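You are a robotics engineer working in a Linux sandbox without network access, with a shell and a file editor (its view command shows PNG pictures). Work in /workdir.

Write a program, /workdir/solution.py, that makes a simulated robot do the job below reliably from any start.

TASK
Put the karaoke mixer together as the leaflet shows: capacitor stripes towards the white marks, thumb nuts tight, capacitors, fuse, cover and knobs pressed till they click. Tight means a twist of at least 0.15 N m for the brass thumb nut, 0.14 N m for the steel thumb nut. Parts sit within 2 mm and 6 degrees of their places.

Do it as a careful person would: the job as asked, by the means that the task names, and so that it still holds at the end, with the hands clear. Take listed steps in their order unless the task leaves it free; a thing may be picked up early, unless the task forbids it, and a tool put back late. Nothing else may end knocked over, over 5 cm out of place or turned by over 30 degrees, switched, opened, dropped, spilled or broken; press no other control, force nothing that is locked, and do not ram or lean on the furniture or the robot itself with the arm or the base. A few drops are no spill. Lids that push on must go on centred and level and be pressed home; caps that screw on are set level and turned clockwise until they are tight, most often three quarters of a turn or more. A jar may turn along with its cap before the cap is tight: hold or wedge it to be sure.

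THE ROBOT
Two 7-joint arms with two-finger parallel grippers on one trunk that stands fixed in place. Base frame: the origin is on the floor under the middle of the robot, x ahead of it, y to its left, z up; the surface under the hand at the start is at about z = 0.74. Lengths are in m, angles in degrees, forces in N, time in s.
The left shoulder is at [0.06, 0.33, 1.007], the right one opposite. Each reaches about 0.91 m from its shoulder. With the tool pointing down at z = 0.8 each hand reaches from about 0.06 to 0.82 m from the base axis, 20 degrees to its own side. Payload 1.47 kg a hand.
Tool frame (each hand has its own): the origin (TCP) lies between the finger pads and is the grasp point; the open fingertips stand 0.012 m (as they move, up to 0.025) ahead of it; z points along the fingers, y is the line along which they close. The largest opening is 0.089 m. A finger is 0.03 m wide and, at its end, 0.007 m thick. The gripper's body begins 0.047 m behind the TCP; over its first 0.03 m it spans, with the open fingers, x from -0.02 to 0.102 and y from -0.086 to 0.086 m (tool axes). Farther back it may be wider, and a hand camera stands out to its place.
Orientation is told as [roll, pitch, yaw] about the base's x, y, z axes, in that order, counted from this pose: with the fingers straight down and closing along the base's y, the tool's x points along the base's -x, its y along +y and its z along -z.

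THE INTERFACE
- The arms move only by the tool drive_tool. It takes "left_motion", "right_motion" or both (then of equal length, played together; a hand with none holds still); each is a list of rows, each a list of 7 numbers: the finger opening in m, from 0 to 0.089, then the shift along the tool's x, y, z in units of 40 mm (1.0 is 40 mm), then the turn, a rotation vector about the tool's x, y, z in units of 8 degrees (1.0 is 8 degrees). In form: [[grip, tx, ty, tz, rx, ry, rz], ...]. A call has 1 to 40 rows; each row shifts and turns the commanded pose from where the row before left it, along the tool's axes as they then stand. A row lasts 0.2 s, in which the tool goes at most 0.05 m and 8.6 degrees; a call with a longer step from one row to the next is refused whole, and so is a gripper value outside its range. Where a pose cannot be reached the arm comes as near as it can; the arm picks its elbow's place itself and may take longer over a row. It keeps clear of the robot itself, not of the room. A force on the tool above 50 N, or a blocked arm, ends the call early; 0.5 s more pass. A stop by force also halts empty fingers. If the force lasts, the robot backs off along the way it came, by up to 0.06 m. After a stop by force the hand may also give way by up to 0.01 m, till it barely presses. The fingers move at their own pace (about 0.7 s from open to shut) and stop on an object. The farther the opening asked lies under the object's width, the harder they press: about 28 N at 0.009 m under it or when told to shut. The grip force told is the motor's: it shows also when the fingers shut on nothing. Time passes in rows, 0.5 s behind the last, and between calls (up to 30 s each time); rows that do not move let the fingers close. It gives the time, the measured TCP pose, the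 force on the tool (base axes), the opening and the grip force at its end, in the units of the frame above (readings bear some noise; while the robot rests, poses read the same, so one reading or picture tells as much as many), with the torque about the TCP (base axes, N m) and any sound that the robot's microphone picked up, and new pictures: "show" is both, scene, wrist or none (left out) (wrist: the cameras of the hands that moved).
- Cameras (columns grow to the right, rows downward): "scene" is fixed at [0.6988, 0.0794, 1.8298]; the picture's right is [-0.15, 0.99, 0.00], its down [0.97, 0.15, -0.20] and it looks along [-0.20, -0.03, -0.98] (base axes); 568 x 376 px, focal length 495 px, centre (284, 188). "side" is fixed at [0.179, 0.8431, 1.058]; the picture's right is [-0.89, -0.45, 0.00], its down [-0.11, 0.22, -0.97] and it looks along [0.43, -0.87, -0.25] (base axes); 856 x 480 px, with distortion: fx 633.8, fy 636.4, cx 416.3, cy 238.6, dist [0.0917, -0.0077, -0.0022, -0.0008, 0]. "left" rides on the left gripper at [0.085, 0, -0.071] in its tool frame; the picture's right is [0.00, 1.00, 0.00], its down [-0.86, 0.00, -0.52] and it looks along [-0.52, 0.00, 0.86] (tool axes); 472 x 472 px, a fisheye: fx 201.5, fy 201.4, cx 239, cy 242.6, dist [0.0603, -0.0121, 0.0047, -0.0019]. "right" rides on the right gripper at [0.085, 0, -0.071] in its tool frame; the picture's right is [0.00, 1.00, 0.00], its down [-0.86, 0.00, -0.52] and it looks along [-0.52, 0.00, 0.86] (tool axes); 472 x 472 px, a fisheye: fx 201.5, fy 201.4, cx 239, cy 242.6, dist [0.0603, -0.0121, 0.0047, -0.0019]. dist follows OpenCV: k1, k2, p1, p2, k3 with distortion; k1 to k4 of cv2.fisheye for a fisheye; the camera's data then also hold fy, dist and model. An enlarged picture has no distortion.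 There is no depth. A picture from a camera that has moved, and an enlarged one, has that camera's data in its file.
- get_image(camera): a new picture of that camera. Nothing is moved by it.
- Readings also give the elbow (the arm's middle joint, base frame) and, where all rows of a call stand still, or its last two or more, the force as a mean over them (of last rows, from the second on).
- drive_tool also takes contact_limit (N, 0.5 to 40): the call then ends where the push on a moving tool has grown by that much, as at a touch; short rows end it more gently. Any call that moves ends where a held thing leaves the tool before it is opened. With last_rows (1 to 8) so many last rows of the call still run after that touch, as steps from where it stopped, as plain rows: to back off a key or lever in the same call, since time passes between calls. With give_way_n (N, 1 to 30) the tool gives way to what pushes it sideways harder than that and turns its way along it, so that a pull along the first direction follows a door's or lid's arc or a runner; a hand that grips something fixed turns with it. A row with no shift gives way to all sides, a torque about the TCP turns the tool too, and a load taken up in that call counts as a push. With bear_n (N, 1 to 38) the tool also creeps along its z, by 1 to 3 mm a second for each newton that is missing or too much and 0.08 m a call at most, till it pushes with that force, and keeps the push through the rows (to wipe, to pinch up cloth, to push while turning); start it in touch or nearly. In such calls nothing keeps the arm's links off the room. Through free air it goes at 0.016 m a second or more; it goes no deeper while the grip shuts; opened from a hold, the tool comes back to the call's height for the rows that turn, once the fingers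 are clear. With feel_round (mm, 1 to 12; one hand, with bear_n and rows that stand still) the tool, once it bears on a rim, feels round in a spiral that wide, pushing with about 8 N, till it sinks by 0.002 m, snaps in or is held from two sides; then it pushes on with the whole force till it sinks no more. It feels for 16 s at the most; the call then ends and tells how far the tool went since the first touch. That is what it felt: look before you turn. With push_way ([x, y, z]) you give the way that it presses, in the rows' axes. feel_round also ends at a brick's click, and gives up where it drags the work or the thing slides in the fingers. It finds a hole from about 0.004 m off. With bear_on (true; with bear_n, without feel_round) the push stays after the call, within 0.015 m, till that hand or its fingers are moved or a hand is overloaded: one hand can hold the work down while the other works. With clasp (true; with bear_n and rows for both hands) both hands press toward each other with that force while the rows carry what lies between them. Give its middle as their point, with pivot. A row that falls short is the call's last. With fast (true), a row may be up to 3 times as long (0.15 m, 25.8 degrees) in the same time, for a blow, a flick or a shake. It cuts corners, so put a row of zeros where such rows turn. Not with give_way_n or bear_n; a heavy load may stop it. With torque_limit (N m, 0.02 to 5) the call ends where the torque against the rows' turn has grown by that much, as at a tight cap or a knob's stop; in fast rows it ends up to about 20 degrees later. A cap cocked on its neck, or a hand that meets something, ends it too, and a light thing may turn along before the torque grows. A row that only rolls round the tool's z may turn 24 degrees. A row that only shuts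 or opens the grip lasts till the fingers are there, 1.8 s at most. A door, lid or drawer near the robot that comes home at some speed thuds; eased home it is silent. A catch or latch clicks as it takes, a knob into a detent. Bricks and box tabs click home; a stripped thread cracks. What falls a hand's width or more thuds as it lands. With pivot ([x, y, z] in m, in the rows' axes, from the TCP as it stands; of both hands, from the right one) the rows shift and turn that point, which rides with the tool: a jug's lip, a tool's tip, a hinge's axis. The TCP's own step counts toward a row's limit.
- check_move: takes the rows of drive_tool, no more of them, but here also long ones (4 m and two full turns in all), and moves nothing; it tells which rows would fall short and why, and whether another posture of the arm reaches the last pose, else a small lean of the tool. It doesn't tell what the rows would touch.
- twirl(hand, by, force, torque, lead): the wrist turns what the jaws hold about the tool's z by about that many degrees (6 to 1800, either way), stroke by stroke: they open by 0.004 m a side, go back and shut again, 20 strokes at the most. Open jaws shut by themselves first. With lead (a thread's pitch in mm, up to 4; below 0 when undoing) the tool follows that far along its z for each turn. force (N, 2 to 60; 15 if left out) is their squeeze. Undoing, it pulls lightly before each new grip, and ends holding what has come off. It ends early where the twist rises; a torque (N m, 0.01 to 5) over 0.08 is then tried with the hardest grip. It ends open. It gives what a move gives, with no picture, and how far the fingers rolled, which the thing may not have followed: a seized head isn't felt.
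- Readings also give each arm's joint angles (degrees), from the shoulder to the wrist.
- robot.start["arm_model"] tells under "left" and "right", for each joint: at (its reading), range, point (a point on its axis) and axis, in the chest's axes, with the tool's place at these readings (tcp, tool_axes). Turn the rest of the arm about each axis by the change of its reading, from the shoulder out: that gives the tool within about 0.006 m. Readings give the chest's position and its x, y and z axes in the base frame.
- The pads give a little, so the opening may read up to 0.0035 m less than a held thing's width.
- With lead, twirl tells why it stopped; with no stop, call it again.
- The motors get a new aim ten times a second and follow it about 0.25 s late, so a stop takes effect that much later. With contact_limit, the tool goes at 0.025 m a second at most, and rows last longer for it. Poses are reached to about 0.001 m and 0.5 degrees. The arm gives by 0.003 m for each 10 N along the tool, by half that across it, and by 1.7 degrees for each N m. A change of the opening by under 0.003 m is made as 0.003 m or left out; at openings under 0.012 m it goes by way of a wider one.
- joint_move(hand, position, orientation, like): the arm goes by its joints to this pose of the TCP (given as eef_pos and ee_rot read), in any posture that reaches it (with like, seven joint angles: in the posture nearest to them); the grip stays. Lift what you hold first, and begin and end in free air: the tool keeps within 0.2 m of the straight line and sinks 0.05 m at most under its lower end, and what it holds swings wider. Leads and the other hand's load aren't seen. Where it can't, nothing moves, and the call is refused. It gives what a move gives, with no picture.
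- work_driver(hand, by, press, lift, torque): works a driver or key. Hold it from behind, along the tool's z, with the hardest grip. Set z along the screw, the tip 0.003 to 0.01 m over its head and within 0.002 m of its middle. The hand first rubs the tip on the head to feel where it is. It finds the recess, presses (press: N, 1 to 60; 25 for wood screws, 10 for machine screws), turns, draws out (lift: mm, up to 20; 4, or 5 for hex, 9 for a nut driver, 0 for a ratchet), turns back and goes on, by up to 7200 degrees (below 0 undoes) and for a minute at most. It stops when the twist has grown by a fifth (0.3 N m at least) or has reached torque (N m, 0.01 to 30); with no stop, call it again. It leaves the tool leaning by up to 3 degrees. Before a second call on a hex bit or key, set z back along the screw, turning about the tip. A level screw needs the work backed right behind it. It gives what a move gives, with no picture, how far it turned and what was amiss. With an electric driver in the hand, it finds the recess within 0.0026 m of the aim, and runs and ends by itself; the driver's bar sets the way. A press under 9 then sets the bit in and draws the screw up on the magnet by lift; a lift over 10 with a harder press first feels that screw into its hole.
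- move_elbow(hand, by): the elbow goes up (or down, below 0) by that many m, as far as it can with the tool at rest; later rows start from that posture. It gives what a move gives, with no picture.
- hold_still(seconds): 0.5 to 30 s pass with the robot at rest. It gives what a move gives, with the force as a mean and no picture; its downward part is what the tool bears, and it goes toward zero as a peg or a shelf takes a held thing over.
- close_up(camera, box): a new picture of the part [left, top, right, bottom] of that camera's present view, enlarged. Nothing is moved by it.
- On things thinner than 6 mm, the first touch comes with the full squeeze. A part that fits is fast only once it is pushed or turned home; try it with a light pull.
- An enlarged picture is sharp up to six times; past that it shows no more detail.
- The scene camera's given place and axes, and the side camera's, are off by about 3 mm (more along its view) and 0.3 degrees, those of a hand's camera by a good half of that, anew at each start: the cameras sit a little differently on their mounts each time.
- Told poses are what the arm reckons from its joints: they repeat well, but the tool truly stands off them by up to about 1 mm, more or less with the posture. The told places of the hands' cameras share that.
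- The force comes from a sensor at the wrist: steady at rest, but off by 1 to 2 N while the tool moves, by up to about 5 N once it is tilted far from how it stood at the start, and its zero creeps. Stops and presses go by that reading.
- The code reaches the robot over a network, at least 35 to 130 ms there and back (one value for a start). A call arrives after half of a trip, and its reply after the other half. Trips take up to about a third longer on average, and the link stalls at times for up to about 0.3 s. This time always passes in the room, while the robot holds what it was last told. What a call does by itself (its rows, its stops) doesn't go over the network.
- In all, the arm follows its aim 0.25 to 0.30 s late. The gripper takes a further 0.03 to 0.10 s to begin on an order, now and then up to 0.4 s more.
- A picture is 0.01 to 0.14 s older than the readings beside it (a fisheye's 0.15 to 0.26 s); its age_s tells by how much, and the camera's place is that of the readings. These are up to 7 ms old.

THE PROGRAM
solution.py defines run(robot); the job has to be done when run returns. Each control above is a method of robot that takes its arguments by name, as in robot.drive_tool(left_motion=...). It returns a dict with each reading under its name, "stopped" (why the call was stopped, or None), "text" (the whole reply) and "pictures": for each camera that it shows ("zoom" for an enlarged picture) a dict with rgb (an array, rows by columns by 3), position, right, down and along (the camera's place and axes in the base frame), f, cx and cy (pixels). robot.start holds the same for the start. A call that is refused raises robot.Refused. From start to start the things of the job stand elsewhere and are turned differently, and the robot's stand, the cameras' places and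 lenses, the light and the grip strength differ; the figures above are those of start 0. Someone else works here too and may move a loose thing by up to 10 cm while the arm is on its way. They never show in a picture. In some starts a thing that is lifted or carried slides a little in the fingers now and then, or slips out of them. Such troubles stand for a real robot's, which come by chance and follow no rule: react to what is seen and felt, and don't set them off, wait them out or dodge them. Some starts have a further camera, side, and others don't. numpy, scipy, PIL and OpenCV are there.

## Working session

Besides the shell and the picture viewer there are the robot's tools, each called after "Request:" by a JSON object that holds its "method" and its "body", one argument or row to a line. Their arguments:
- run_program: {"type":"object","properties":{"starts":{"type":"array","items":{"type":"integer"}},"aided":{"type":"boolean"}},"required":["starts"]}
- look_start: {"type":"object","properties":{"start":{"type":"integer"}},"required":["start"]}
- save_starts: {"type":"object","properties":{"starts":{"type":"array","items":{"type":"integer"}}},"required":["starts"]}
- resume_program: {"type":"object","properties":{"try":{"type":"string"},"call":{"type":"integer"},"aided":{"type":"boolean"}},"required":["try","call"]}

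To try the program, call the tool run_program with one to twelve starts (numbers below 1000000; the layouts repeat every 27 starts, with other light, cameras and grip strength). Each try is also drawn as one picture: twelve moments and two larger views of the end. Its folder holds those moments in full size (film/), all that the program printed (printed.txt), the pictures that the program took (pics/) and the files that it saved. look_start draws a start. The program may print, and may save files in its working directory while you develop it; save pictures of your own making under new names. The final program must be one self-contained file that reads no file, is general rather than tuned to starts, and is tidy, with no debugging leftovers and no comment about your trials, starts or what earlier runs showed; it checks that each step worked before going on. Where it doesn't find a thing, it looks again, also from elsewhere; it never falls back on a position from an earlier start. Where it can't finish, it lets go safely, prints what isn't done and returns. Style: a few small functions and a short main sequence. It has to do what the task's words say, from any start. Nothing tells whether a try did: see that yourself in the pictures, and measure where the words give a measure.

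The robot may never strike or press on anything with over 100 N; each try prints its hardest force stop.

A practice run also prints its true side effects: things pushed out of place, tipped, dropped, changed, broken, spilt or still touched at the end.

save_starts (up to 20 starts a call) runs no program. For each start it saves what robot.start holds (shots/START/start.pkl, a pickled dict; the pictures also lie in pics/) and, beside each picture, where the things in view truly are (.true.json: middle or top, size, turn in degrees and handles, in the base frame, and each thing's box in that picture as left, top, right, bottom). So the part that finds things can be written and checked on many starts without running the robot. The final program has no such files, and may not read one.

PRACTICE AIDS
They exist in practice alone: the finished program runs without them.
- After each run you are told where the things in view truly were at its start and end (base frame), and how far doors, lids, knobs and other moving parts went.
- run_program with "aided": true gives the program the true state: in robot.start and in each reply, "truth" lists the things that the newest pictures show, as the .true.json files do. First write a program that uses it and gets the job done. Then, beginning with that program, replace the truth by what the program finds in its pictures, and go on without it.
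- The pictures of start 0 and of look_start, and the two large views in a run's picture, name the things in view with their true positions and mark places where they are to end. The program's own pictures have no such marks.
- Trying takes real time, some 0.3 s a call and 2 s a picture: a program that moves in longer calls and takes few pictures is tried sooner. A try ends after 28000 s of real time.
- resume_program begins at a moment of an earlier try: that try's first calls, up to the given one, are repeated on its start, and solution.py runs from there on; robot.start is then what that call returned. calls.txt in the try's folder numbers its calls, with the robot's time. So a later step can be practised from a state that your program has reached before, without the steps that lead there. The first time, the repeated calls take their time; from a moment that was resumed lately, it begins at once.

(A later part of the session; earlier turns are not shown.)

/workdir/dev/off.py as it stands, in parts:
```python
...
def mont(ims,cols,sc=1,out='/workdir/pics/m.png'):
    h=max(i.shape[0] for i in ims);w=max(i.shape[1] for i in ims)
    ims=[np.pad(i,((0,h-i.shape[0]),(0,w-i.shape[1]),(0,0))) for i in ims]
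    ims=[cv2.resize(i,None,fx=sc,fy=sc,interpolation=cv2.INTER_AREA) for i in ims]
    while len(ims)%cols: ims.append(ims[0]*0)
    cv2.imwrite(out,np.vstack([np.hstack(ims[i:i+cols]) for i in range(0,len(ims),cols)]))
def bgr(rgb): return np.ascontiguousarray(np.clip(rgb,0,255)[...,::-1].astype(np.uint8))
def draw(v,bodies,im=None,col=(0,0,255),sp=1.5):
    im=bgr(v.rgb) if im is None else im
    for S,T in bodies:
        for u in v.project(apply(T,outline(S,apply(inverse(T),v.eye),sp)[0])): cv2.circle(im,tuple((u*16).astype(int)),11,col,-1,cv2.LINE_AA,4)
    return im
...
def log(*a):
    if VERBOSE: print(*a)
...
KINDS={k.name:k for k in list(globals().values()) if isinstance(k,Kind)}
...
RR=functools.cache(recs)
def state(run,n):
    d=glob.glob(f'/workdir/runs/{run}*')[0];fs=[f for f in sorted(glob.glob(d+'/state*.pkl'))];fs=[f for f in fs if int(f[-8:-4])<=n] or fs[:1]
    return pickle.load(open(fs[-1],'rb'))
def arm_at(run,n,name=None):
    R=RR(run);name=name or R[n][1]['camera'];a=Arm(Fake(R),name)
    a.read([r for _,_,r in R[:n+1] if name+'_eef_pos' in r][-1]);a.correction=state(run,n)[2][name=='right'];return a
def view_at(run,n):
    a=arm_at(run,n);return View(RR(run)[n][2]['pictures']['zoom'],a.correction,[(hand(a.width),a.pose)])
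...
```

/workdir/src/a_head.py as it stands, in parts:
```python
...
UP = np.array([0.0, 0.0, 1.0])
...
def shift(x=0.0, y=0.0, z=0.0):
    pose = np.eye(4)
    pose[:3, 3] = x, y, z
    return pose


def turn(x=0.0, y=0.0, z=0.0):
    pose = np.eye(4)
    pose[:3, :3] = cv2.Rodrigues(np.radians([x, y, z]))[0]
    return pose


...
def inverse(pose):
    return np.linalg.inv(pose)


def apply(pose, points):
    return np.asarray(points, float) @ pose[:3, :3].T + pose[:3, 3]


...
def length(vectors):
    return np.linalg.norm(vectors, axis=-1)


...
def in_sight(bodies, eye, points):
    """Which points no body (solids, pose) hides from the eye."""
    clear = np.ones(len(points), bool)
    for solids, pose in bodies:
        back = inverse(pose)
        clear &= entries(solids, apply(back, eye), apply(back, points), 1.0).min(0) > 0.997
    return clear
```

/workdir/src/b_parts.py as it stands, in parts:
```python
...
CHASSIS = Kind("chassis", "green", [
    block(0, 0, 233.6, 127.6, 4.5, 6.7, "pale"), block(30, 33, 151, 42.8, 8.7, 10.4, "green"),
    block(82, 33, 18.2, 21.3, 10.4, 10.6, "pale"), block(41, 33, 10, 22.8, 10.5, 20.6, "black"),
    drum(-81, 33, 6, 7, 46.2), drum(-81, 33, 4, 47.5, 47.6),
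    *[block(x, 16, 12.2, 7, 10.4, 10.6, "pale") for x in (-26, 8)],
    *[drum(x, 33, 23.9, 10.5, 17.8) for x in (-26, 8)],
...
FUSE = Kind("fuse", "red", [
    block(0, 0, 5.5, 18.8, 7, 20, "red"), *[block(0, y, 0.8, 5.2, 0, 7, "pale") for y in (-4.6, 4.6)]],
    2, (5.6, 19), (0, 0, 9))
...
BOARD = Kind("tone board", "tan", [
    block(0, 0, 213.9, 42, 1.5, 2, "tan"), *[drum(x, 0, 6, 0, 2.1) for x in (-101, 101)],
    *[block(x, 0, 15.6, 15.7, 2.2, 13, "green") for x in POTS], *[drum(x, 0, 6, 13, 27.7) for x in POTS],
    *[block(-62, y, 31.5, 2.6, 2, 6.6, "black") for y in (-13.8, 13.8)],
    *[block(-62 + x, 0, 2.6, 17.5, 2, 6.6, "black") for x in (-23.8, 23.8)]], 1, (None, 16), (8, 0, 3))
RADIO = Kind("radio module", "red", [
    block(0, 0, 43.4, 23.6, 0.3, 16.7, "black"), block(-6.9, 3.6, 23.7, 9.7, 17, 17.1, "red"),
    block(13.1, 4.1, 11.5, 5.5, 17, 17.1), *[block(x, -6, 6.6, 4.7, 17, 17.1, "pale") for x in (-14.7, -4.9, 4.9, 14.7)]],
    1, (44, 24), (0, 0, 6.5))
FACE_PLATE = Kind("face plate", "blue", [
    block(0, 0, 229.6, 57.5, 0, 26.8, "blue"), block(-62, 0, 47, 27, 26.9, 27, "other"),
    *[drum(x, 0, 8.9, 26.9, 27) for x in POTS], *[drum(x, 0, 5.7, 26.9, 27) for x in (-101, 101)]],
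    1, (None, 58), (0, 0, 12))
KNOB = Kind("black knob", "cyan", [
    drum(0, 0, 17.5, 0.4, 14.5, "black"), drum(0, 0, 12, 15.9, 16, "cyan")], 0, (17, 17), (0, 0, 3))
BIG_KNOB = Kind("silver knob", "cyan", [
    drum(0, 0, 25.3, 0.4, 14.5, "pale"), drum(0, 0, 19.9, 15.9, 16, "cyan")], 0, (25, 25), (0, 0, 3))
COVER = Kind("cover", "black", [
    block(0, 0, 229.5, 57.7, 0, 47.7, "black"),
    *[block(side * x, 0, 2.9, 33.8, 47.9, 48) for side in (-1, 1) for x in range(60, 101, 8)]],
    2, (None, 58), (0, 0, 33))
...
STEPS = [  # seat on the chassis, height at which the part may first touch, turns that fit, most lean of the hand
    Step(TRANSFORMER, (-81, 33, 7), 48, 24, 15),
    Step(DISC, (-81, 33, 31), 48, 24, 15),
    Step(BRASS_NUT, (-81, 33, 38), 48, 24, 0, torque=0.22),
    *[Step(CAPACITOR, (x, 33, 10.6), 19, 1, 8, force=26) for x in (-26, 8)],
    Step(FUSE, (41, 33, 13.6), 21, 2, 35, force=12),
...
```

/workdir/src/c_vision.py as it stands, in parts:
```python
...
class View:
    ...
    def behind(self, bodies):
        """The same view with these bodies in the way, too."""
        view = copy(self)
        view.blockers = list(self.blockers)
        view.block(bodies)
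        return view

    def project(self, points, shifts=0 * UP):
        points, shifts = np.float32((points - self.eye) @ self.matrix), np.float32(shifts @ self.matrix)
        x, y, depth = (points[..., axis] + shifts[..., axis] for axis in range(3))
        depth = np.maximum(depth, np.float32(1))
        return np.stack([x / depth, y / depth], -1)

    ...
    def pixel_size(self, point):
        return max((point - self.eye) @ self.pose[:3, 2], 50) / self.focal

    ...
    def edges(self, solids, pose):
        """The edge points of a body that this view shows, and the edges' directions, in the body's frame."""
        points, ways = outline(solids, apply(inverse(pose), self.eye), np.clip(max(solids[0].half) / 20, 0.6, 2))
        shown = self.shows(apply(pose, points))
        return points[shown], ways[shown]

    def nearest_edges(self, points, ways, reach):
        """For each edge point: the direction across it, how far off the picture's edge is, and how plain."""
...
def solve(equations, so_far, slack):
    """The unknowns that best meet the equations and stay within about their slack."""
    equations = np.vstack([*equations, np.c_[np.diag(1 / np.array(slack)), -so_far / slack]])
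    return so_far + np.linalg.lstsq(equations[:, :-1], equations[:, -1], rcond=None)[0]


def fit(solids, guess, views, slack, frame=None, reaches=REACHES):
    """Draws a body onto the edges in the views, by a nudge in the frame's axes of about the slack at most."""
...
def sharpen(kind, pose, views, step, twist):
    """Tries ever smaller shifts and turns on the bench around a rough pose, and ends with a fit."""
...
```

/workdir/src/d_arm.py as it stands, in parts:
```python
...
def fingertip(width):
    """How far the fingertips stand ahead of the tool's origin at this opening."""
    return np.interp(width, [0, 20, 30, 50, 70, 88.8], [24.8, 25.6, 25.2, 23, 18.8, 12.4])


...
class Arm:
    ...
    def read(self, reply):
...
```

View /workdir/pics/m.png

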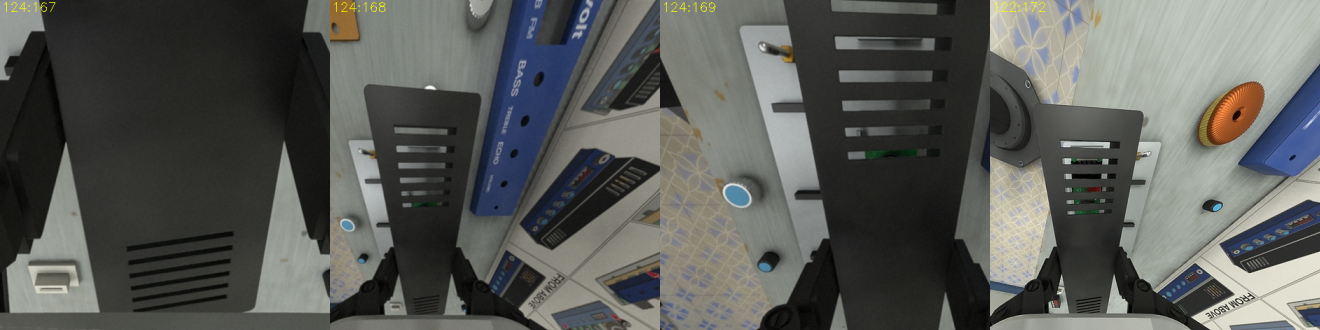

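```bash
cd /workdir && cat >> dev/off.py <<'E'
def mixer_at(run,n,views,fitted=()):
    P=state(run,n)[0][0][1];K=replace(CHASSIS,solids=CHASSIS.solids+[x._replace(middle=tuple(np.add(x.middle,st.seat))) for st in fitted for x in st.kind.solids])
    q,P=sharpen(K,P,views,5,2);return K,P,fit(K.solids,P,views,(3,3,2,.01,.01,2))
def zoomed(v,bodies,c,half,size=378):
    u=v.project(c);k=size/(2*half/v.pixel_size(c));w=copy(v);M=np.array([[k,0,size/2-k*u[0]],[0,k,size/2-k*u[1]]])
    w.rgb=cv2.warpAffine(v.rgb,M,(size,size),flags=cv2.INTER_CUBIC);w.matrix=v.matrix@np.vstack([M,[0,0,1]]).T
    return draw(w,bodies,bgr(255*(np.clip(w.rgb,0,255)/255)**.6),sp=1.2)
E
cat > /tmp/t.py <<'E'
exec(open('/workdir/dev/off.py').read())
run='017_start121';ims=[]
print([(t['name'],t['size'],t['foot_top_z']) for t in RR(run)[200][2]['truth'] if 'knob' in t['name'] or 'radio' in t['name']])
for n,K in((147,KNOB),(126,BIG_KNOB),(79,RADIO)):
    v=view_at(run,n);a=arm_at(run,n);P=shift(*a.pose[:2,3],a.pose[2,3]-fingertip(K.spans[1])-K.grip[2])@turn(z=-86);ims.append(zoomed(v,[(K.solids,P)],apply(P,8*UP),22))
v=view_at('017_start124',55);a=arm_at('017_start124',55) if 0 else None
E
grep -n "CHECK\|in hand" runs/017_start12[3468]/log.txt | sed 's/runs.017_start//; s/.log.txt:[0-9]*//; s/  */ /g' | grep -v fuse | awk '{printf "%s; ", substr($0,1,52)}'
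cat > /tmp/t.py <<'E'
exec(open('/workdir/dev/off.py').read())
run='017_start121';ims=[]
print([(t['name'],t['size'],t['foot_top_z']) for t in RR(run)[200][2]['truth'] if 'knob' in t['name'] or 'radio' in t['name']])
for n,K in((147,KNOB),(126,BIG_KNOB),(79,RADIO)):
    v=view_at(run,n);a=arm_at(run,n);P=shift(*a.pose[:2,3],a.pose[2,3]-fingertip(K.spans[1])-K.grip[2])@turn(z=-86);ims.append(zoomed(v,[(K.solids,P)],apply(P,8*UP),22))
n=[i for i in range(137,143) if RR(run)[i][0]=='close_up'][0];v=view_at(run,n);P=min([p for k,p in state(run,n)[0] if k=='black knob'],key=lambda p:length(v.project(p[:3,3])-236));P=sharpen(KNOB,P,[v],3,1)[1];ims.append(zoomed(v,[(KNOB.solids,P)],apply(P,8*UP),22))
for n,i,f in((157,13,(7,8,9,12)),(136,12,(7,8,9)),(91,8,(7,)),(199,15,(7,8,9,12,13,14))):
    vs=[view_at(run,n),view_at(run,n+1)];K,P,F=mixer_at(run,n,vs,[STEPS[j] for j in f]);S=F@shift(*STEPS[i].seat);print((F-P)[:3,3]);ims.append(zoomed(vs[0],[(K.solids+[x._replace(middle=tuple(np.add(x.middle,STEPS[i].seat))) for x in STEPS[i].kind.solids],F)],apply(S,8*UP),26))
mont(ims,4)
E
python3 /tmp/t.py
```

```text
123:[61 122] in hand [ 0.1 -0.6 -0.6] [0.2 0.1 0.3] ; 123:[70 131] CHECK tone board [-0.1 0.4 0.4] [-0. 0.; 123:[83 152] in hand [ 0.4 -0. 0. ] [0. 0. 0.] 0.41 ; 123:[94 178] CHECK radio module [0. 0.1 1.1] [-0. 0.; 123:[109 197] in hand [ 0.4 -0.5 -0.3] [-0.2 0.2 0.1; 123:[118 206] CHECK face plate [0.1 0.3 0. ] [-0.1 0; 123:[130 225] in hand [ 0.1 0. -0. ] [ 0. -0. -0.] 0; 123:[140 236] CHECK silver knob [0. 0.1 1. ] [-0. 0.; 123:[152 250] in hand [-0. 0. -0.] [ 0. -0. -0.] 0.6; 123:[162 261] CHECK black knob [-0.2 0.3 1.8] [-0.1 ; 123:[173 276] in hand [-0.4 0. -0. ] [ 0. -0. -0.] 0; 123:[183 287] CHECK black knob [-0.1 0.1 1.1] [-0. -; 123:[194 299] in hand [-0.5 0. -0.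 ] [ 0. -0. -0.] 0; 123:[204 311] CHECK black knob [0.2 0. 1.1] [-0. 0. ; 124:[62 133] in hand [-0.1 0. -0. ] [-0. -0. -0.] 0.; 124:[72 144] CHECK capacitor [ 0. 0. -0.5] [-0. -0. ; 124:[86 161] in hand [-0.8 -0. -0. ] [-0. -0. 0.] 0.; 124:[96 172] CHECK capacitor [-0. 0. 2.] [-0. -0. -2; 124:[118 212] in hand [-1.5 -0. -0. ] [0. 0. 0.] 0.7; 124:[148 251] in hand [0.7 0. 0. ] [-0. 0. -0.] 0.46; 124:[156 258] CHECK heat sink [-0.3 0.6 0.5] [-0.2 -; 124:[169 270] in hand [ 0.6 -2.4 -1.2] [ 4.7 0.2 -0.; 126:[60 137] in hand [-1.7 0. -0. ] [ 0. -0. -0.] 0.; 126:[70 149] CHECK capacitor [ 0.1 -0. 0.3] [-0. 0. ; 126:[82 165] in hand [-0.5 0. 0. ] [ 0. -0. -0.] 0.5; 126:[92 177] CHECK capacitor [0. 0. 0.8] [-0. -0. 1.; 126:[117 230] in hand [-1.5 -0. -0. ] [ 0. -0. 0.] 0; 126:[147 267] in hand [-0.3 -0. -0. ] [-0. -0. 0.] 0; 126:[158 286] CHECK heat sink [-0.1 -0.1 0.6] [ 0.1 ; 126:[171 300] in hand [ 0.9 -0.4 -1.2] [-0. 0.3 0. ]; 128:[66 137] in hand [-0.5 -0. 0. ] [-0. -0. -0.] 0.; 128:[76 149] CHECK capacitor [-0. 0. -0.1] [-0. -0. ; 128:[89 166] in hand [ 0.3 -0. 0. ] [0. 0. 0.] 0.58 ; 128:[99 178] CHECK capacitor [-0. 0. 0.1] [-0. -0. -; 128:[122 222] in hand [-1.7 0. 0. ] [-0. 0. -0.] 0.5; 128:[164 276] in hand [-0.1 0. -0. ] [-0. -0. 0.] 0.; 128:[172 283] CHECK heat sink [ 0.1 -0.2 0.7] [0. 0.; 128:[185 297] in hand [ 0.5 -0.4 -1.4] [-0.3 -0.1 -0; [('radio module', [0.044, 0.024, 0.017], [0.758, 0.775]), ('black knob', [0.017, 0.017, 0.016], [0.775, 0.791]), ('black knob', [0.017, 0.017, 0.016], [0.775, 0.791]), ('black knob', [0.017, 0.017, 0.016], [0.775, 0.791])]
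[-0.04 -0.11 -0.2 ]
[-0.03 -0.07 -0.3 ]
[-0.1  -0.03  0.89]
[ 0.06 -0.16 -0.58]
```

View /workdir/pics/m.png

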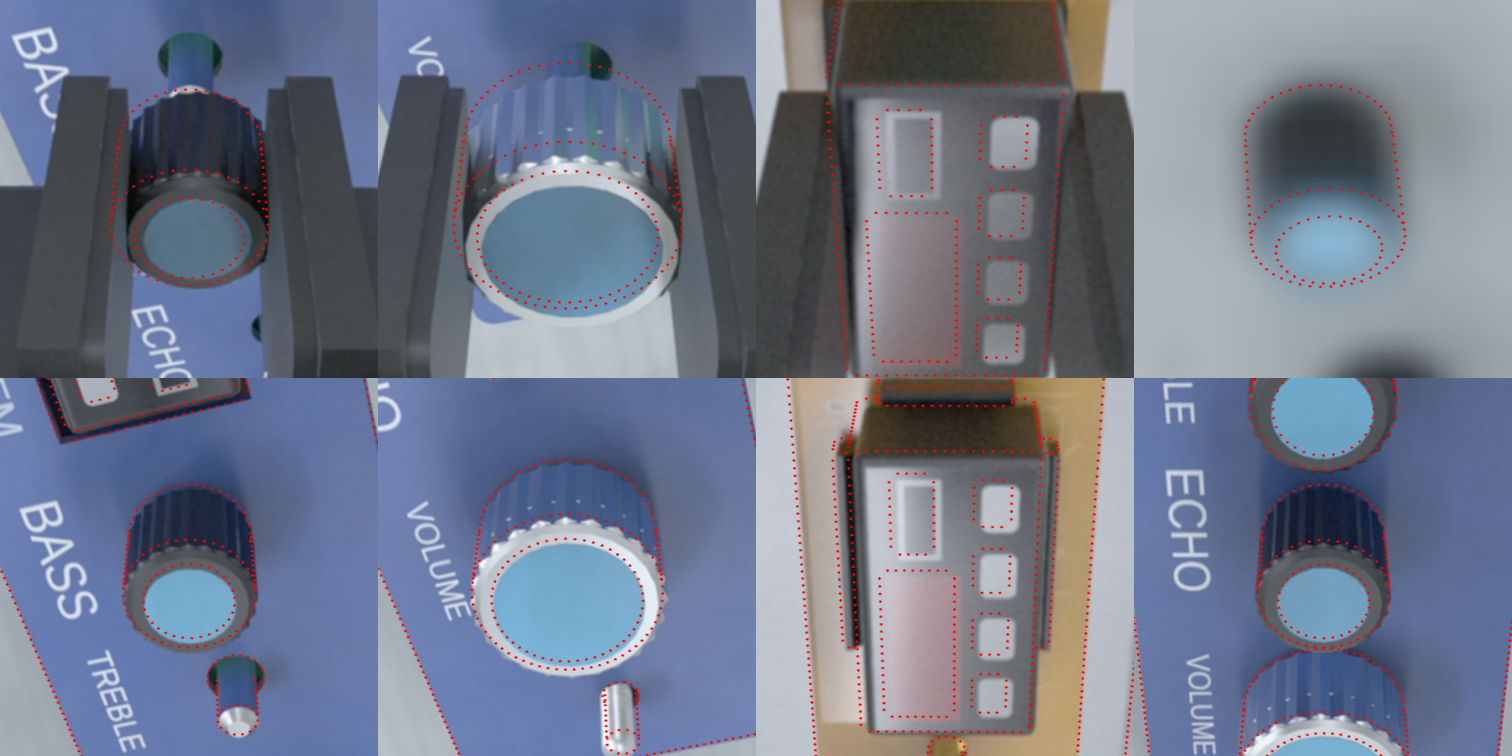

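```bash
cd /workdir && cat > dev/rimfit.py <<'E'
exec(open('/workdir/dev/off.py').read())
import re
out=defaultdict(list)
for d in [d for a in sys.argv[1:] for d in sorted(glob.glob(f'/workdir/runs/{a}*'))]:
    run=d.split('/')[-1];done=[];last=None
    for l in open(d+'/log.txt'):
        if '=====' in l:last=None
        m=re.match(r'\[(\d+) \d+\] CHECK ([a-z ]+) ',l)
        if not m or last:continue
        n,K=int(m[1]),KINDS[m[2].strip()];st=[s for s in STEPS if s.kind is K and s not in done][0];last=1
        if K in(FUSE,):continue
        if K not in(BOARD,FACE_PLATE,COVER):
            vs=[view_at(run,n-1),view_at(run,n)];P0=state(run,n)[0][0][1]
            MK,P,F=mixer_at(run,n,[v.behind([(K.solids,P0@shift(*st.seat))]) for v in vs],done);S=F@shift(*st.seat);v=vs[0]
            S1=fit(K.solids,S,[v],(.3,.3,3,.01,.01,1 if K.symmetry else .001));pts,ways=v.edges(K.solids,S1);d0=(inverse(S)@S1)[:3,3]
            ok=in_sight([([s._replace(half=tuple(np.subtract(s.half,1))) for s in MK.solids],F)],v.eye,apply(S1,pts));pts,ways=pts[ok],ways[ok]
            ac,gap,pl=v.nearest_edges(apply(S1,pts),ways@S1[:3,:3].T,1.5);ac=ac@S1[:3,:3]
            if not K.symmetry:
                r=length(pts[:,:2])
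                for z,rr in {(round(z,1),round(x,1)) for z,x,w in zip(pts[:,2],r,ways) if w[2]==0}:
                    i=(abs(pts[:,2]-z)<.06)&(abs(r-rr)<.06)&(ways[:,2]==0)
                    if i.sum()<8:continue
                    A=np.c_[ac[i,2],(ac[i,:2]*pts[i,:2]).sum(1)/rr];w=pl[i];g=gap[i]+ac[i]@d0
                    for _ in range(6):x=np.linalg.solve((A.T*w)@A+np.eye(2)*.1,(A.T*w)@g);w=pl[i]/(1+((g-A@x)/.2)**2)
                    out[K.name,2*rr,z].append((x[0],2*x[1]))
            else: out[K.name,0,0].append((d0[2],0))
        done.append(st)
    RR.cache_clear()
for k in sorted(out):print(k[0],float(k[1]),float(k[2]),len(out[k]),'dz,ddia',np.median(out[k],0),np.std(out[k],0))
E
python3 dev/rimfit.py 015 017
```

```text
black knob 12.0 16.0 9 dz,ddia [ 1.01 -0.01] [0.32 0.03]
black knob 17.4 0.4 9 dz,ddia [ 0.93 -0.1 ] [0.28 0.29]
black knob 17.4 14.5 9 dz,ddia [1.02 0.01] [0.24 0.17]
black knob 17.6 0.4 9 dz,ddia [ 0.93 -0.1 ] [0.28 0.29]
black knob 17.6 14.5 9 dz,ddia [1.02 0.01] [0.24 0.17]
brass thumb nut 6.6 11.1 4 dz,ddia [ 0.31 -0.08] [0.17 0.04]
brass thumb nut 24.4 0.0 4 dz,ddia [1.12 0.88] [0.24 0.16]
brass thumb nut 24.4 11.0 4 dz,ddia [-0.31  1.1 ] [0.19 0.6 ]
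capacitor 14.0 32.0 10 dz,ddia [-0.02  0.15] [0.95 0.15]
capacitor 18.0 31.2 10 dz,ddia [-0.13 -1.14] [0.53 0.74]
clamp disc 7.0 7.1 4 dz,ddia [0.7  0.73] [0.23 0.32]
clamp disc 17.6 2.0 4 dz,ddia [ 0.17 -0.13] [0.38 0.35]
clamp disc 17.6 7.0 4 dz,ddia [-0.03 -0.12] [0.4  0.14]
clamp disc 17.8 2.0 1 dz,ddia [ 0.05 -0.27] [0. 0.]
clamp disc 17.8 7.0 4 dz,ddia [-0.03 -0.12] [0.4  0.15]
clamp disc 35.2 0.0 4 dz,ddia [ 0.18 -0.77] [0.45 0.36]
clamp disc 35.2 2.0 4 dz,ddia [-0.04  0.67] [0.28 0.39]
clamp disc 35.4 0.0 1 dz,ddia [ 0.95 -0.43] [0. 0.]
clamp disc 35.4 2.0 4 dz,ddia [-0.04  0.68] [0.28 0.39]
heat sink 0.0 0.0 4 dz,ddia [1.29 0.  ] [0.22 0.  ]
radio module 0.0 0.0 3 dz,ddia [0.65 0.  ] [0.52 0.  ]
silver knob 20.0 16.0 3 dz,ddia [0.95 0.02] [0.37 0.08]
silver knob 25.2 0.4 3 dz,ddia [1.2 0.3] [0.02 0.4 ]
silver knob 25.2 14.5 3 dz,ddia [1.04 0.03] [0.35 0.06]
silver knob 25.4 0.4 3 dz,ddia [1.2 0.3] [0.02 0.41]
silver knob 25.4 14.5 3 dz,ddia [1.04 0.03] [0.35 0.07]
transformer 12.0 23.9 4 dz,ddia [0.98 0.  ] [0.72 0.34]
transformer 47.8 4.6 4 dz,ddia [-0.33 -0.06] [0.5  0.61]
transformer 47.8 19.7 4 dz,ddia [-0.13  1.79] [0.85 0.5 ]
```

```bash
cd /workdir && cat > /tmp/t.py <<'E'
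exec(open('/workdir/dev/off.py').read())
for s,n0,ng,n,nl in((122,107,110,115,118),(124,110,113,117,120),(126,108,111,116,119),(128,113,116,121,124)):
    run=f'017_start{s}';R=RR(run);tr=lambda n,k:[t for t in R[n][2]['truth'] if k in t['name']]
    P=[p for k,p in state(run,n0)[0] if k=='fuse'][0];P=sharpen(FUSE,P,[view_at(run,n0)],3,5)[1]
    H=inverse(arm_at(run,ng,'right').pose)@P;Q=arm_at(run,n).pose@H;t=tr(n,'fuse');c=tr(n+1,'chassis')[0];C=shift(*np.multiply(c['centre'][:2],1e3),740)@turn(z=c['yaw'])
    print(s,'pick',apply(P,10*UP),tr(n0,'fuse')[0]['centre'],'hover',apply(Q,10*UP),round(np.degrees(np.arccos(Q[2,2])),1),[(x['centre'],x['tilt']) for x in t],'tip',apply(inverse(C)@arm_at(run,nl,'right').pose@H,0*UP))
ims=[]
for run,n in(('017_start124',95),('017_start122',91),('017_start128',98),('017_start126',91)):
    v=view_at(run,n+1);K,P,F=mixer_at(run,n,[v]);ims.append(zoomed(v,[(K.solids[3:4],F)],apply(F,[41,33,20]),18))
mont(ims,4)
E
python3 /tmp/t.py
```

```text
122 pick [690.93 -40.82 742.75] [0.691, -0.042, 0.743] hover [550.25 -87.81 778.52] 0.4 [([0.55, -0.088, 0.779], 0)] tip [42.62 32.41 19.46]
124 pick [583.1  110.76 742.75] [0.582, 0.111, 0.743] hover [ 602.49 -158.95  779.34] 0.1 [([0.602, -0.158, 0.781], 0)] tip [42.45 34.68 18.8 ]
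126 pick [ 589.97 -219.38  742.75] [0.59, -0.22, 0.743] hover [623.92 -78.38 779.36] 0.2 [([0.624, -0.079, 0.78], 1)] tip [40.49 33.92 20.49]
128 pick [455.16 235.5  742.75] [0.456, 0.235, 0.743] hover [558.15 -60.8  779.11] 0.4 [([0.557, -0.06, 0.78], 1)] tip [43.07 33.33 20.25]
```

View /workdir/pics/m.png

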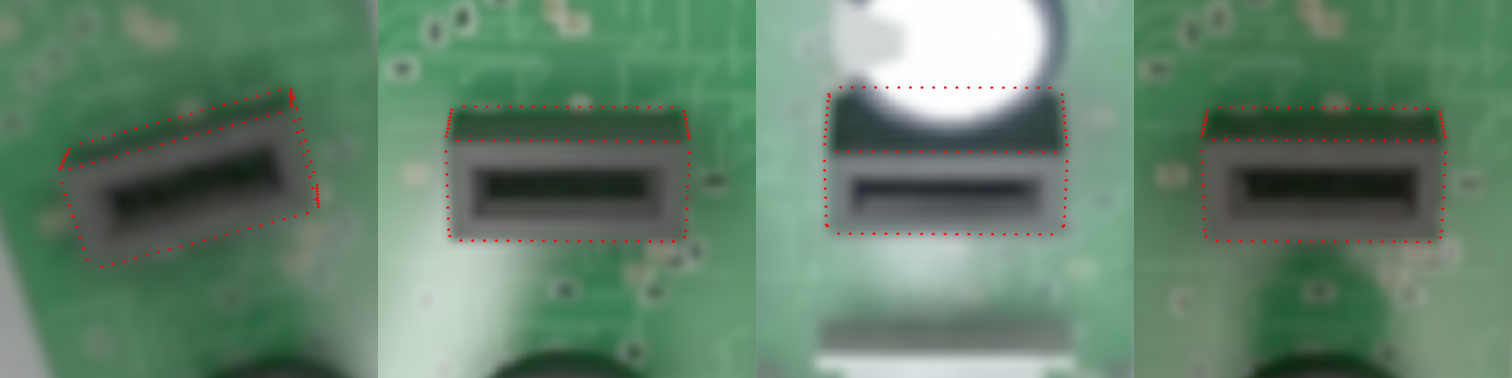

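```bash
cd /workdir && wc -l src/*.py && cat src/a_head.py src/b_parts.py
```

```text
  153 src/a_head.py
   90 src/b_parts.py
  278 src/c_vision.py
  149 src/d_arm.py
  129 src/e_world.py
   88 src/f_plan.py
   95 src/g_grasp.py
  220 src/h_steps.py
 1202 total
"""Puts the karaoke mixer together.

Every part is described by a few blocks and drums. The hand cameras find the parts by matching
the edges and colours of these shapes, on the bench, in the fingers and on the chassis.
Lengths are in mm, angles in degrees, and poses are 4 x 4 matrices in the base frame.
"""
from collections import defaultdict, namedtuple
from copy import copy
from dataclasses import dataclass, replace
from functools import cache
from itertools import product

import cv2
import numpy as np
from scipy.ndimage import correlate1d
from scipy.spatial.transform import Rotation

BENCH = 740.0
UP = np.array([0.0, 0.0, 1.0])
STAR = np.vstack([np.eye(3), -np.eye(3)])
CUBE = np.array([(x, y, z) for x in (-1, 1) for y in (-1, 1) for z in (-1, 1)], float)


class Setback(Exception):
    """A step did not work out; the text tells how."""


# ---------------------------------------------------------------- poses and shapes

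def shift(x=0.0, y=0.0, z=0.0):
    pose = np.eye(4)
    pose[:3, 3] = x, y, z
    return pose


def turn(x=0.0, y=0.0, z=0.0):
    pose = np.eye(4)
    pose[:3, :3] = cv2.Rodrigues(np.radians([x, y, z]))[0]
    return pose


def turn_of(pose):
    return Rotation.from_matrix(pose[:3, :3]).as_rotvec(degrees=True)


def inverse(pose):
    return np.linalg.inv(pose)


def apply(pose, points):
    return np.asarray(points, float) @ pose[:3, :3].T + pose[:3, 3]


def nudge(by):
    """A shift by by[:3] with a turn by by[3:]."""
    return shift(*by[:3]) @ turn(*by[3:])


def length(vectors):
    return np.linalg.norm(vectors, axis=-1)


def bearing(vector):
    return np.degrees(np.arctan2(vector[1], vector[0]))


def wrapped(angle):
    return (angle + 180) % 360 - 180


def near(pose, other, distance, angle):
    return length((pose - other)[:3, 3]) < distance and length(turn_of(inverse(pose) @ other)) < angle


Solid = namedtuple("Solid", "round middle half colour")


def block(x, y, width, depth, foot, top, colour=None):
    return Solid(False, (x, y, (foot + top) / 2), (width / 2, depth / 2, (top - foot) / 2), colour)


def drum(x, y, diameter, foot, top, colour=None):
    return block(x, y, diameter, diameter, foot, top, colour)._replace(round=True)


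def corners(solids):
    """The corners of the box around these solids."""
    middles, halves = np.array([solid[1:3] for solid in solids]).swapaxes(0, 1)
    return np.where(CUBE < 0, (middles - halves).min(0), (middles + halves).max(0))


def grid(reach, step):
    """Level shifts that fill a disc."""
    line = np.arange(-int(reach / step), int(reach / step) + 1) * step
    shifts = np.stack(np.meshgrid(line, line, [0.0]), -1).reshape(-1, 3)
    return shifts[length(shifts) < 1.1 * reach]


def line(solid, place, axis, spacing):
    count = int(2 * solid.half[axis] / spacing)
    ways = np.tile(np.eye(3)[axis], (count, 1))
    return np.hstack([solid.middle + (place + ways * np.linspace(-1, 1, count + 2)[1:-1, None]) * solid.half, ways])


@cache
def rims(solid, spacing):
    """Rows of a point and a direction along the edges of a solid."""
    levels = (1, -1) if solid.half[2] > 0.3 else (1,)
    if solid.round:
        angle = np.linspace(0, 2 * np.pi, max(12, int(6.3 * solid.half[0] / spacing)), endpoint=False)
        cos, sin = np.cos(angle), np.sin(angle)
        return np.vstack([np.c_[solid.middle + np.c_[cos, sin, 0 * cos + z] * solid.half, -sin, cos, 0 * cos] for z in levels])
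    lines = [((x, y, 0), 2) for x in (-1, 1) for y in (-1, 1)]
    lines += [each for side in (-1, 1) for z in levels for each in (((0, side, z), 0), ((side, 0, z), 1))]
    return np.vstack([line(solid, place, axis, spacing) for place, axis in lines])


def outline(solids, eye, spacing):
    """The edge points that a body turns to the eye, and the edges' directions."""
    edges = [rims(solid, spacing) for solid in solids]
    for solid in solids:
        away = (eye - solid.middle)[:2]
        if solid.round and solid.half[2] > spacing and length(away) > 1.5 * solid.half[0]:
            sides = np.radians(bearing(away)) + np.arccos(solid.half[0] / length(away)) * np.array([-1, 1])
            edges += [line(solid, (np.cos(side), np.sin(side), 0), 2, spacing) for side in sides]
    edges = np.vstack(edges)
    edges = edges[entries(solids, eye, edges[:, :3], -0.1).min(0) > 0.997]
    return edges[:, :3], edges[:, 3:]


def entries(solids, eye, points, grow=0.0):
    """How far along each ray from the eye to a point (0 to 1) it enters each solid; inf if never."""
    start = np.float32(eye - [solid.middle for solid in solids]).T[..., None]
    half = np.maximum(np.float32([solid.half for solid in solids]) + grow, 1e-3).T[..., None]
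    ray = np.float32(points - eye + 1e-6).T.copy()[:, None]
    middle, spread = -start / ray, half / abs(ray)
    enter, leave = (middle - spread).max(0), (middle + spread).min(0)
    drums = np.array([solid.round for solid in solids])
    (x, y, _), square = start[:, drums], ray[0] ** 2 + ray[1] ** 2
    nearest = -(ray[0] * x + ray[1] * y) / square
    chord = half[0, drums] ** 2 * square - (ray[0] * y - ray[1] * x) ** 2
    chord = np.sign(chord) * np.sqrt(abs(chord)) / square
    enter[drums], leave[drums] = np.maximum(enter[drums], nearest - chord), np.minimum(leave[drums], nearest + chord)
    return np.where((enter <= leave) & (enter > 0), enter, np.inf)


def in_sight(bodies, eye, points):
    """Which points no body (solids, pose) hides from the eye."""
    clear = np.ones(len(points), bool)
    for solids, pose in bodies:
        back = inverse(pose)
        clear &= entries(solids, apply(back, eye), apply(back, points), 1.0).min(0) > 0.997
    return clear


# ---------------------------------------------------------------- the kit

@dataclass(eq=False)
class Kind:
    name: str
    mark: str                    # the colour that gives it away
    solids: list
    symmetry: int                # how many turns about z look alike; 0 for all
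    spans: tuple = (None, None)  # width between the fingers when they close along x, along y
    grip: tuple = (0, 0, 0)      # where the fingertips go


POTS = (-20, 8, 36, 69)
CHASSIS = Kind("chassis", "green", [
    block(0, 0, 233.6, 127.6, 4.5, 6.7, "pale"), block(30, 33, 151, 42.8, 8.7, 10.4, "green"),
    block(82, 33, 18.2, 21.3, 10.4, 10.6, "pale"), block(41, 33, 10, 22.8, 10.5, 20.6, "black"),
    drum(-81, 33, 6, 7, 46.2), drum(-81, 33, 4, 47.5, 47.6),
    *[block(x, 16, 12.2, 7, 10.4, 10.6, "pale") for x in (-26, 8)],
    *[drum(x, 33, 23.9, 10.5, 17.8) for x in (-26, 8)],
    *[block(x, -33, 6, 35.9, 7, 15.9, "black") for x in (-70, 0, 70)],
    *[drum(x, -33, 9, 7, 15.9) for x in (-101, 101)], *[drum(x, -33, 4.9, 16, 44.4) for x in (-101, 101)],
    *[block(82 + x, 33, 2.5, 26.4, 10.5, 15.5, "pale") for x in (-14.7, 14.7)],
    *[block(82, 33 + y, 20.4, 2.5, 10.5, 15.5, "pale") for y in (-18.7, 18.7)],
    *[block(x, 33, 2.5, 40, 7, 18) for x in (-110.5, 110.5)],
    *[block(x, 33 + y, 14, 2.5, 7, 18) for x in (-47, 59) for y in (-24.5, 24.5)]], 1, (6, None), (0, -33, 8))
TRANSFORMER = Kind("transformer", "orange", [
    drum(0, 0, 47.8, 4.6, 19.7, "orange"), drum(0, 0, 12, 0, 23.9)], 0, (48, 48), (0, 0, 12))
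DISC = Kind("clamp disc", "black", [
    drum(0, 0, 35.3, 0, 2, "pale"), drum(0, 0, 17.7, 2, 7, "pale"), drum(0, 0, 7, 7, 7.1, "black")],
    0, (18, 18), (0, 0, 0.3))
BRASS_NUT = Kind("brass thumb nut", "brass", [
    drum(0, 0, 24.4, 0, 11, "brass"), drum(0, 0, 6.6, 11, 11.1, "black")], 0, (25, 25), (0, 0, 1.5))
STEEL_NUT = Kind("steel thumb nut", "black", [
    drum(0, 0, 19.2, 0, 11, "pale"), drum(0, 0, 5.7, 11, 11.1, "black")], 0, (20, 20), (0, 0, 1.5))
CAPACITOR = Kind("capacitor", "black", [
    drum(0, 0, 18, 0.3, 31.2, "black"), drum(0, 0, 14, 31.9, 32, "pale")], 0, (18, 18), (0, 0, 14))
FUSE = Kind("fuse", "red", [
    block(0, 0, 5.5, 18.8, 7, 20, "red"), *[block(0, y, 0.8, 5.2, 0, 7, "pale") for y in (-4.6, 4.6)]],
    2, (5.6, 19), (0, 0, 9))
HEAT_SINK = Kind("heat sink", "black", [
    block(0, 0, 25.9, 33.9, 0.3, 3, "black"), *[block(0, y, 25.8, 1.8, 3, 36, "black") for y in np.linspace(-16, 16, 7)]],
    2, (26, 34), (0, 0, 14))
BOARD = Kind("tone board", "tan", [
    block(0, 0, 213.9, 42, 1.5, 2, "tan"), *[drum(x, 0, 6, 0, 2.1) for x in (-101, 101)],
    *[block(x, 0, 15.6, 15.7, 2.2, 13, "green") for x in POTS], *[drum(x, 0, 6, 13, 27.7) for x in POTS],
    *[block(-62, y, 31.5, 2.6, 2, 6.6, "black") for y in (-13.8, 13.8)],
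    *[block(-62 + x, 0, 2.6, 17.5, 2, 6.6, "black") for x in (-23.8, 23.8)]], 1, (None, 16), (8, 0, 3))
RADIO = Kind("radio module", "red", [
    block(0, 0, 43.4, 23.6, 0.3, 16.7, "black"), block(-6.9, 3.6, 23.7, 9.7, 17, 17.1, "red"),
    block(13.1, 4.1, 11.5, 5.5, 17, 17.1), *[block(x, -6, 6.6, 4.7, 17, 17.1, "pale") for x in (-14.7, -4.9, 4.9, 14.7)]],
    1, (44, 24), (0, 0, 6.5))
FACE_PLATE = Kind("face plate", "blue", [
    block(0, 0, 229.6, 57.5, 0, 26.8, "blue"), block(-62, 0, 47, 27, 26.9, 27, "other"),
    *[drum(x, 0, 8.9, 26.9, 27) for x in POTS], *[drum(x, 0, 5.7, 26.9, 27) for x in (-101, 101)]],
    1, (None, 58), (0, 0, 12))
KNOB = Kind("black knob", "cyan", [
    drum(0, 0, 17.5, 0.4, 14.5, "black"), drum(0, 0, 12, 15.9, 16, "cyan")], 0, (17, 17), (0, 0, 3))
BIG_KNOB = Kind("silver knob", "cyan", [
    drum(0, 0, 25.3, 0.4, 14.5, "pale"), drum(0, 0, 19.9, 15.9, 16, "cyan")], 0, (25, 25), (0, 0, 3))
COVER = Kind("cover", "black", [
    block(0, 0, 229.5, 57.7, 0, 47.7, "black"),
    *[block(side * x, 0, 2.9, 33.8, 47.9, 48) for side in (-1, 1) for x in range(60, 101, 8)]],
    2, (None, 58), (0, 0, 33))
LEAFLET = Kind("leaflet", "blue", [
    block(0, 50.5, 420, 95, -0.1, 0, "pale"), block(120, 28, 124, 32, 0.3, 0.4, "blue"),
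    block(120, 67, 124, 32, 0.3, 0.4, "black"), block(-40, 52.5, 160, 91, 0.1, 0.2),
    block(-160, 52.5, 80, 91, 0.1, 0.2)], 1)

# The leaflet with its prop, the wall behind it, what stands along the wall to its right, and the drop before the bench.
SHEET = [block(0, y, 420, 8, -90, 0) for y in range(4, 316, 8)]
WALL = [block(0, 325, 2400, 400, 0, 900), block(810, 190, 780, 400, 0, 320)]
BRINK = [block(0, -560, 2400, 400, -9, 0.01)]

Step = namedtuple("Step", "kind seat entry turns lean force torque", defaults=(0, 0))
STEPS = [  # seat on the chassis, height at which the part may first touch, turns that fit, most lean of the hand
    Step(TRANSFORMER, (-81, 33, 7), 48, 24, 15),
    Step(DISC, (-81, 33, 31), 48, 24, 15),
    Step(BRASS_NUT, (-81, 33, 38), 48, 24, 0, torque=0.22),
    *[Step(CAPACITOR, (x, 33, 10.6), 19, 1, 8, force=26) for x in (-26, 8)],
    Step(FUSE, (41, 33, 13.6), 21, 2, 35, force=12),
    Step(HEAT_SINK, (82, 33, 10.6), 16, 2, 15),
    Step(BOARD, (0, -33, 16), 45, 1, 8),
    Step(RADIO, (-62, -33, 18), 23, 1, 15),
    Step(FACE_PLATE, (0, -33, 7), 45, 1, 8),
    *[Step(STEEL_NUT, (x, -33, 34), 45, 24, 0, torque=0.21) for x in (-101, 101)],
    Step(BIG_KNOB, (POTS[3], -33, 35), 44, 24, 8, force=26),
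    *[Step(KNOB, (x, -33, 35), 44, 24, 8, force=26) for x in POTS[:3]],
    Step(COVER, (0, 33, 7), 50, 2, 8, force=26)]
```

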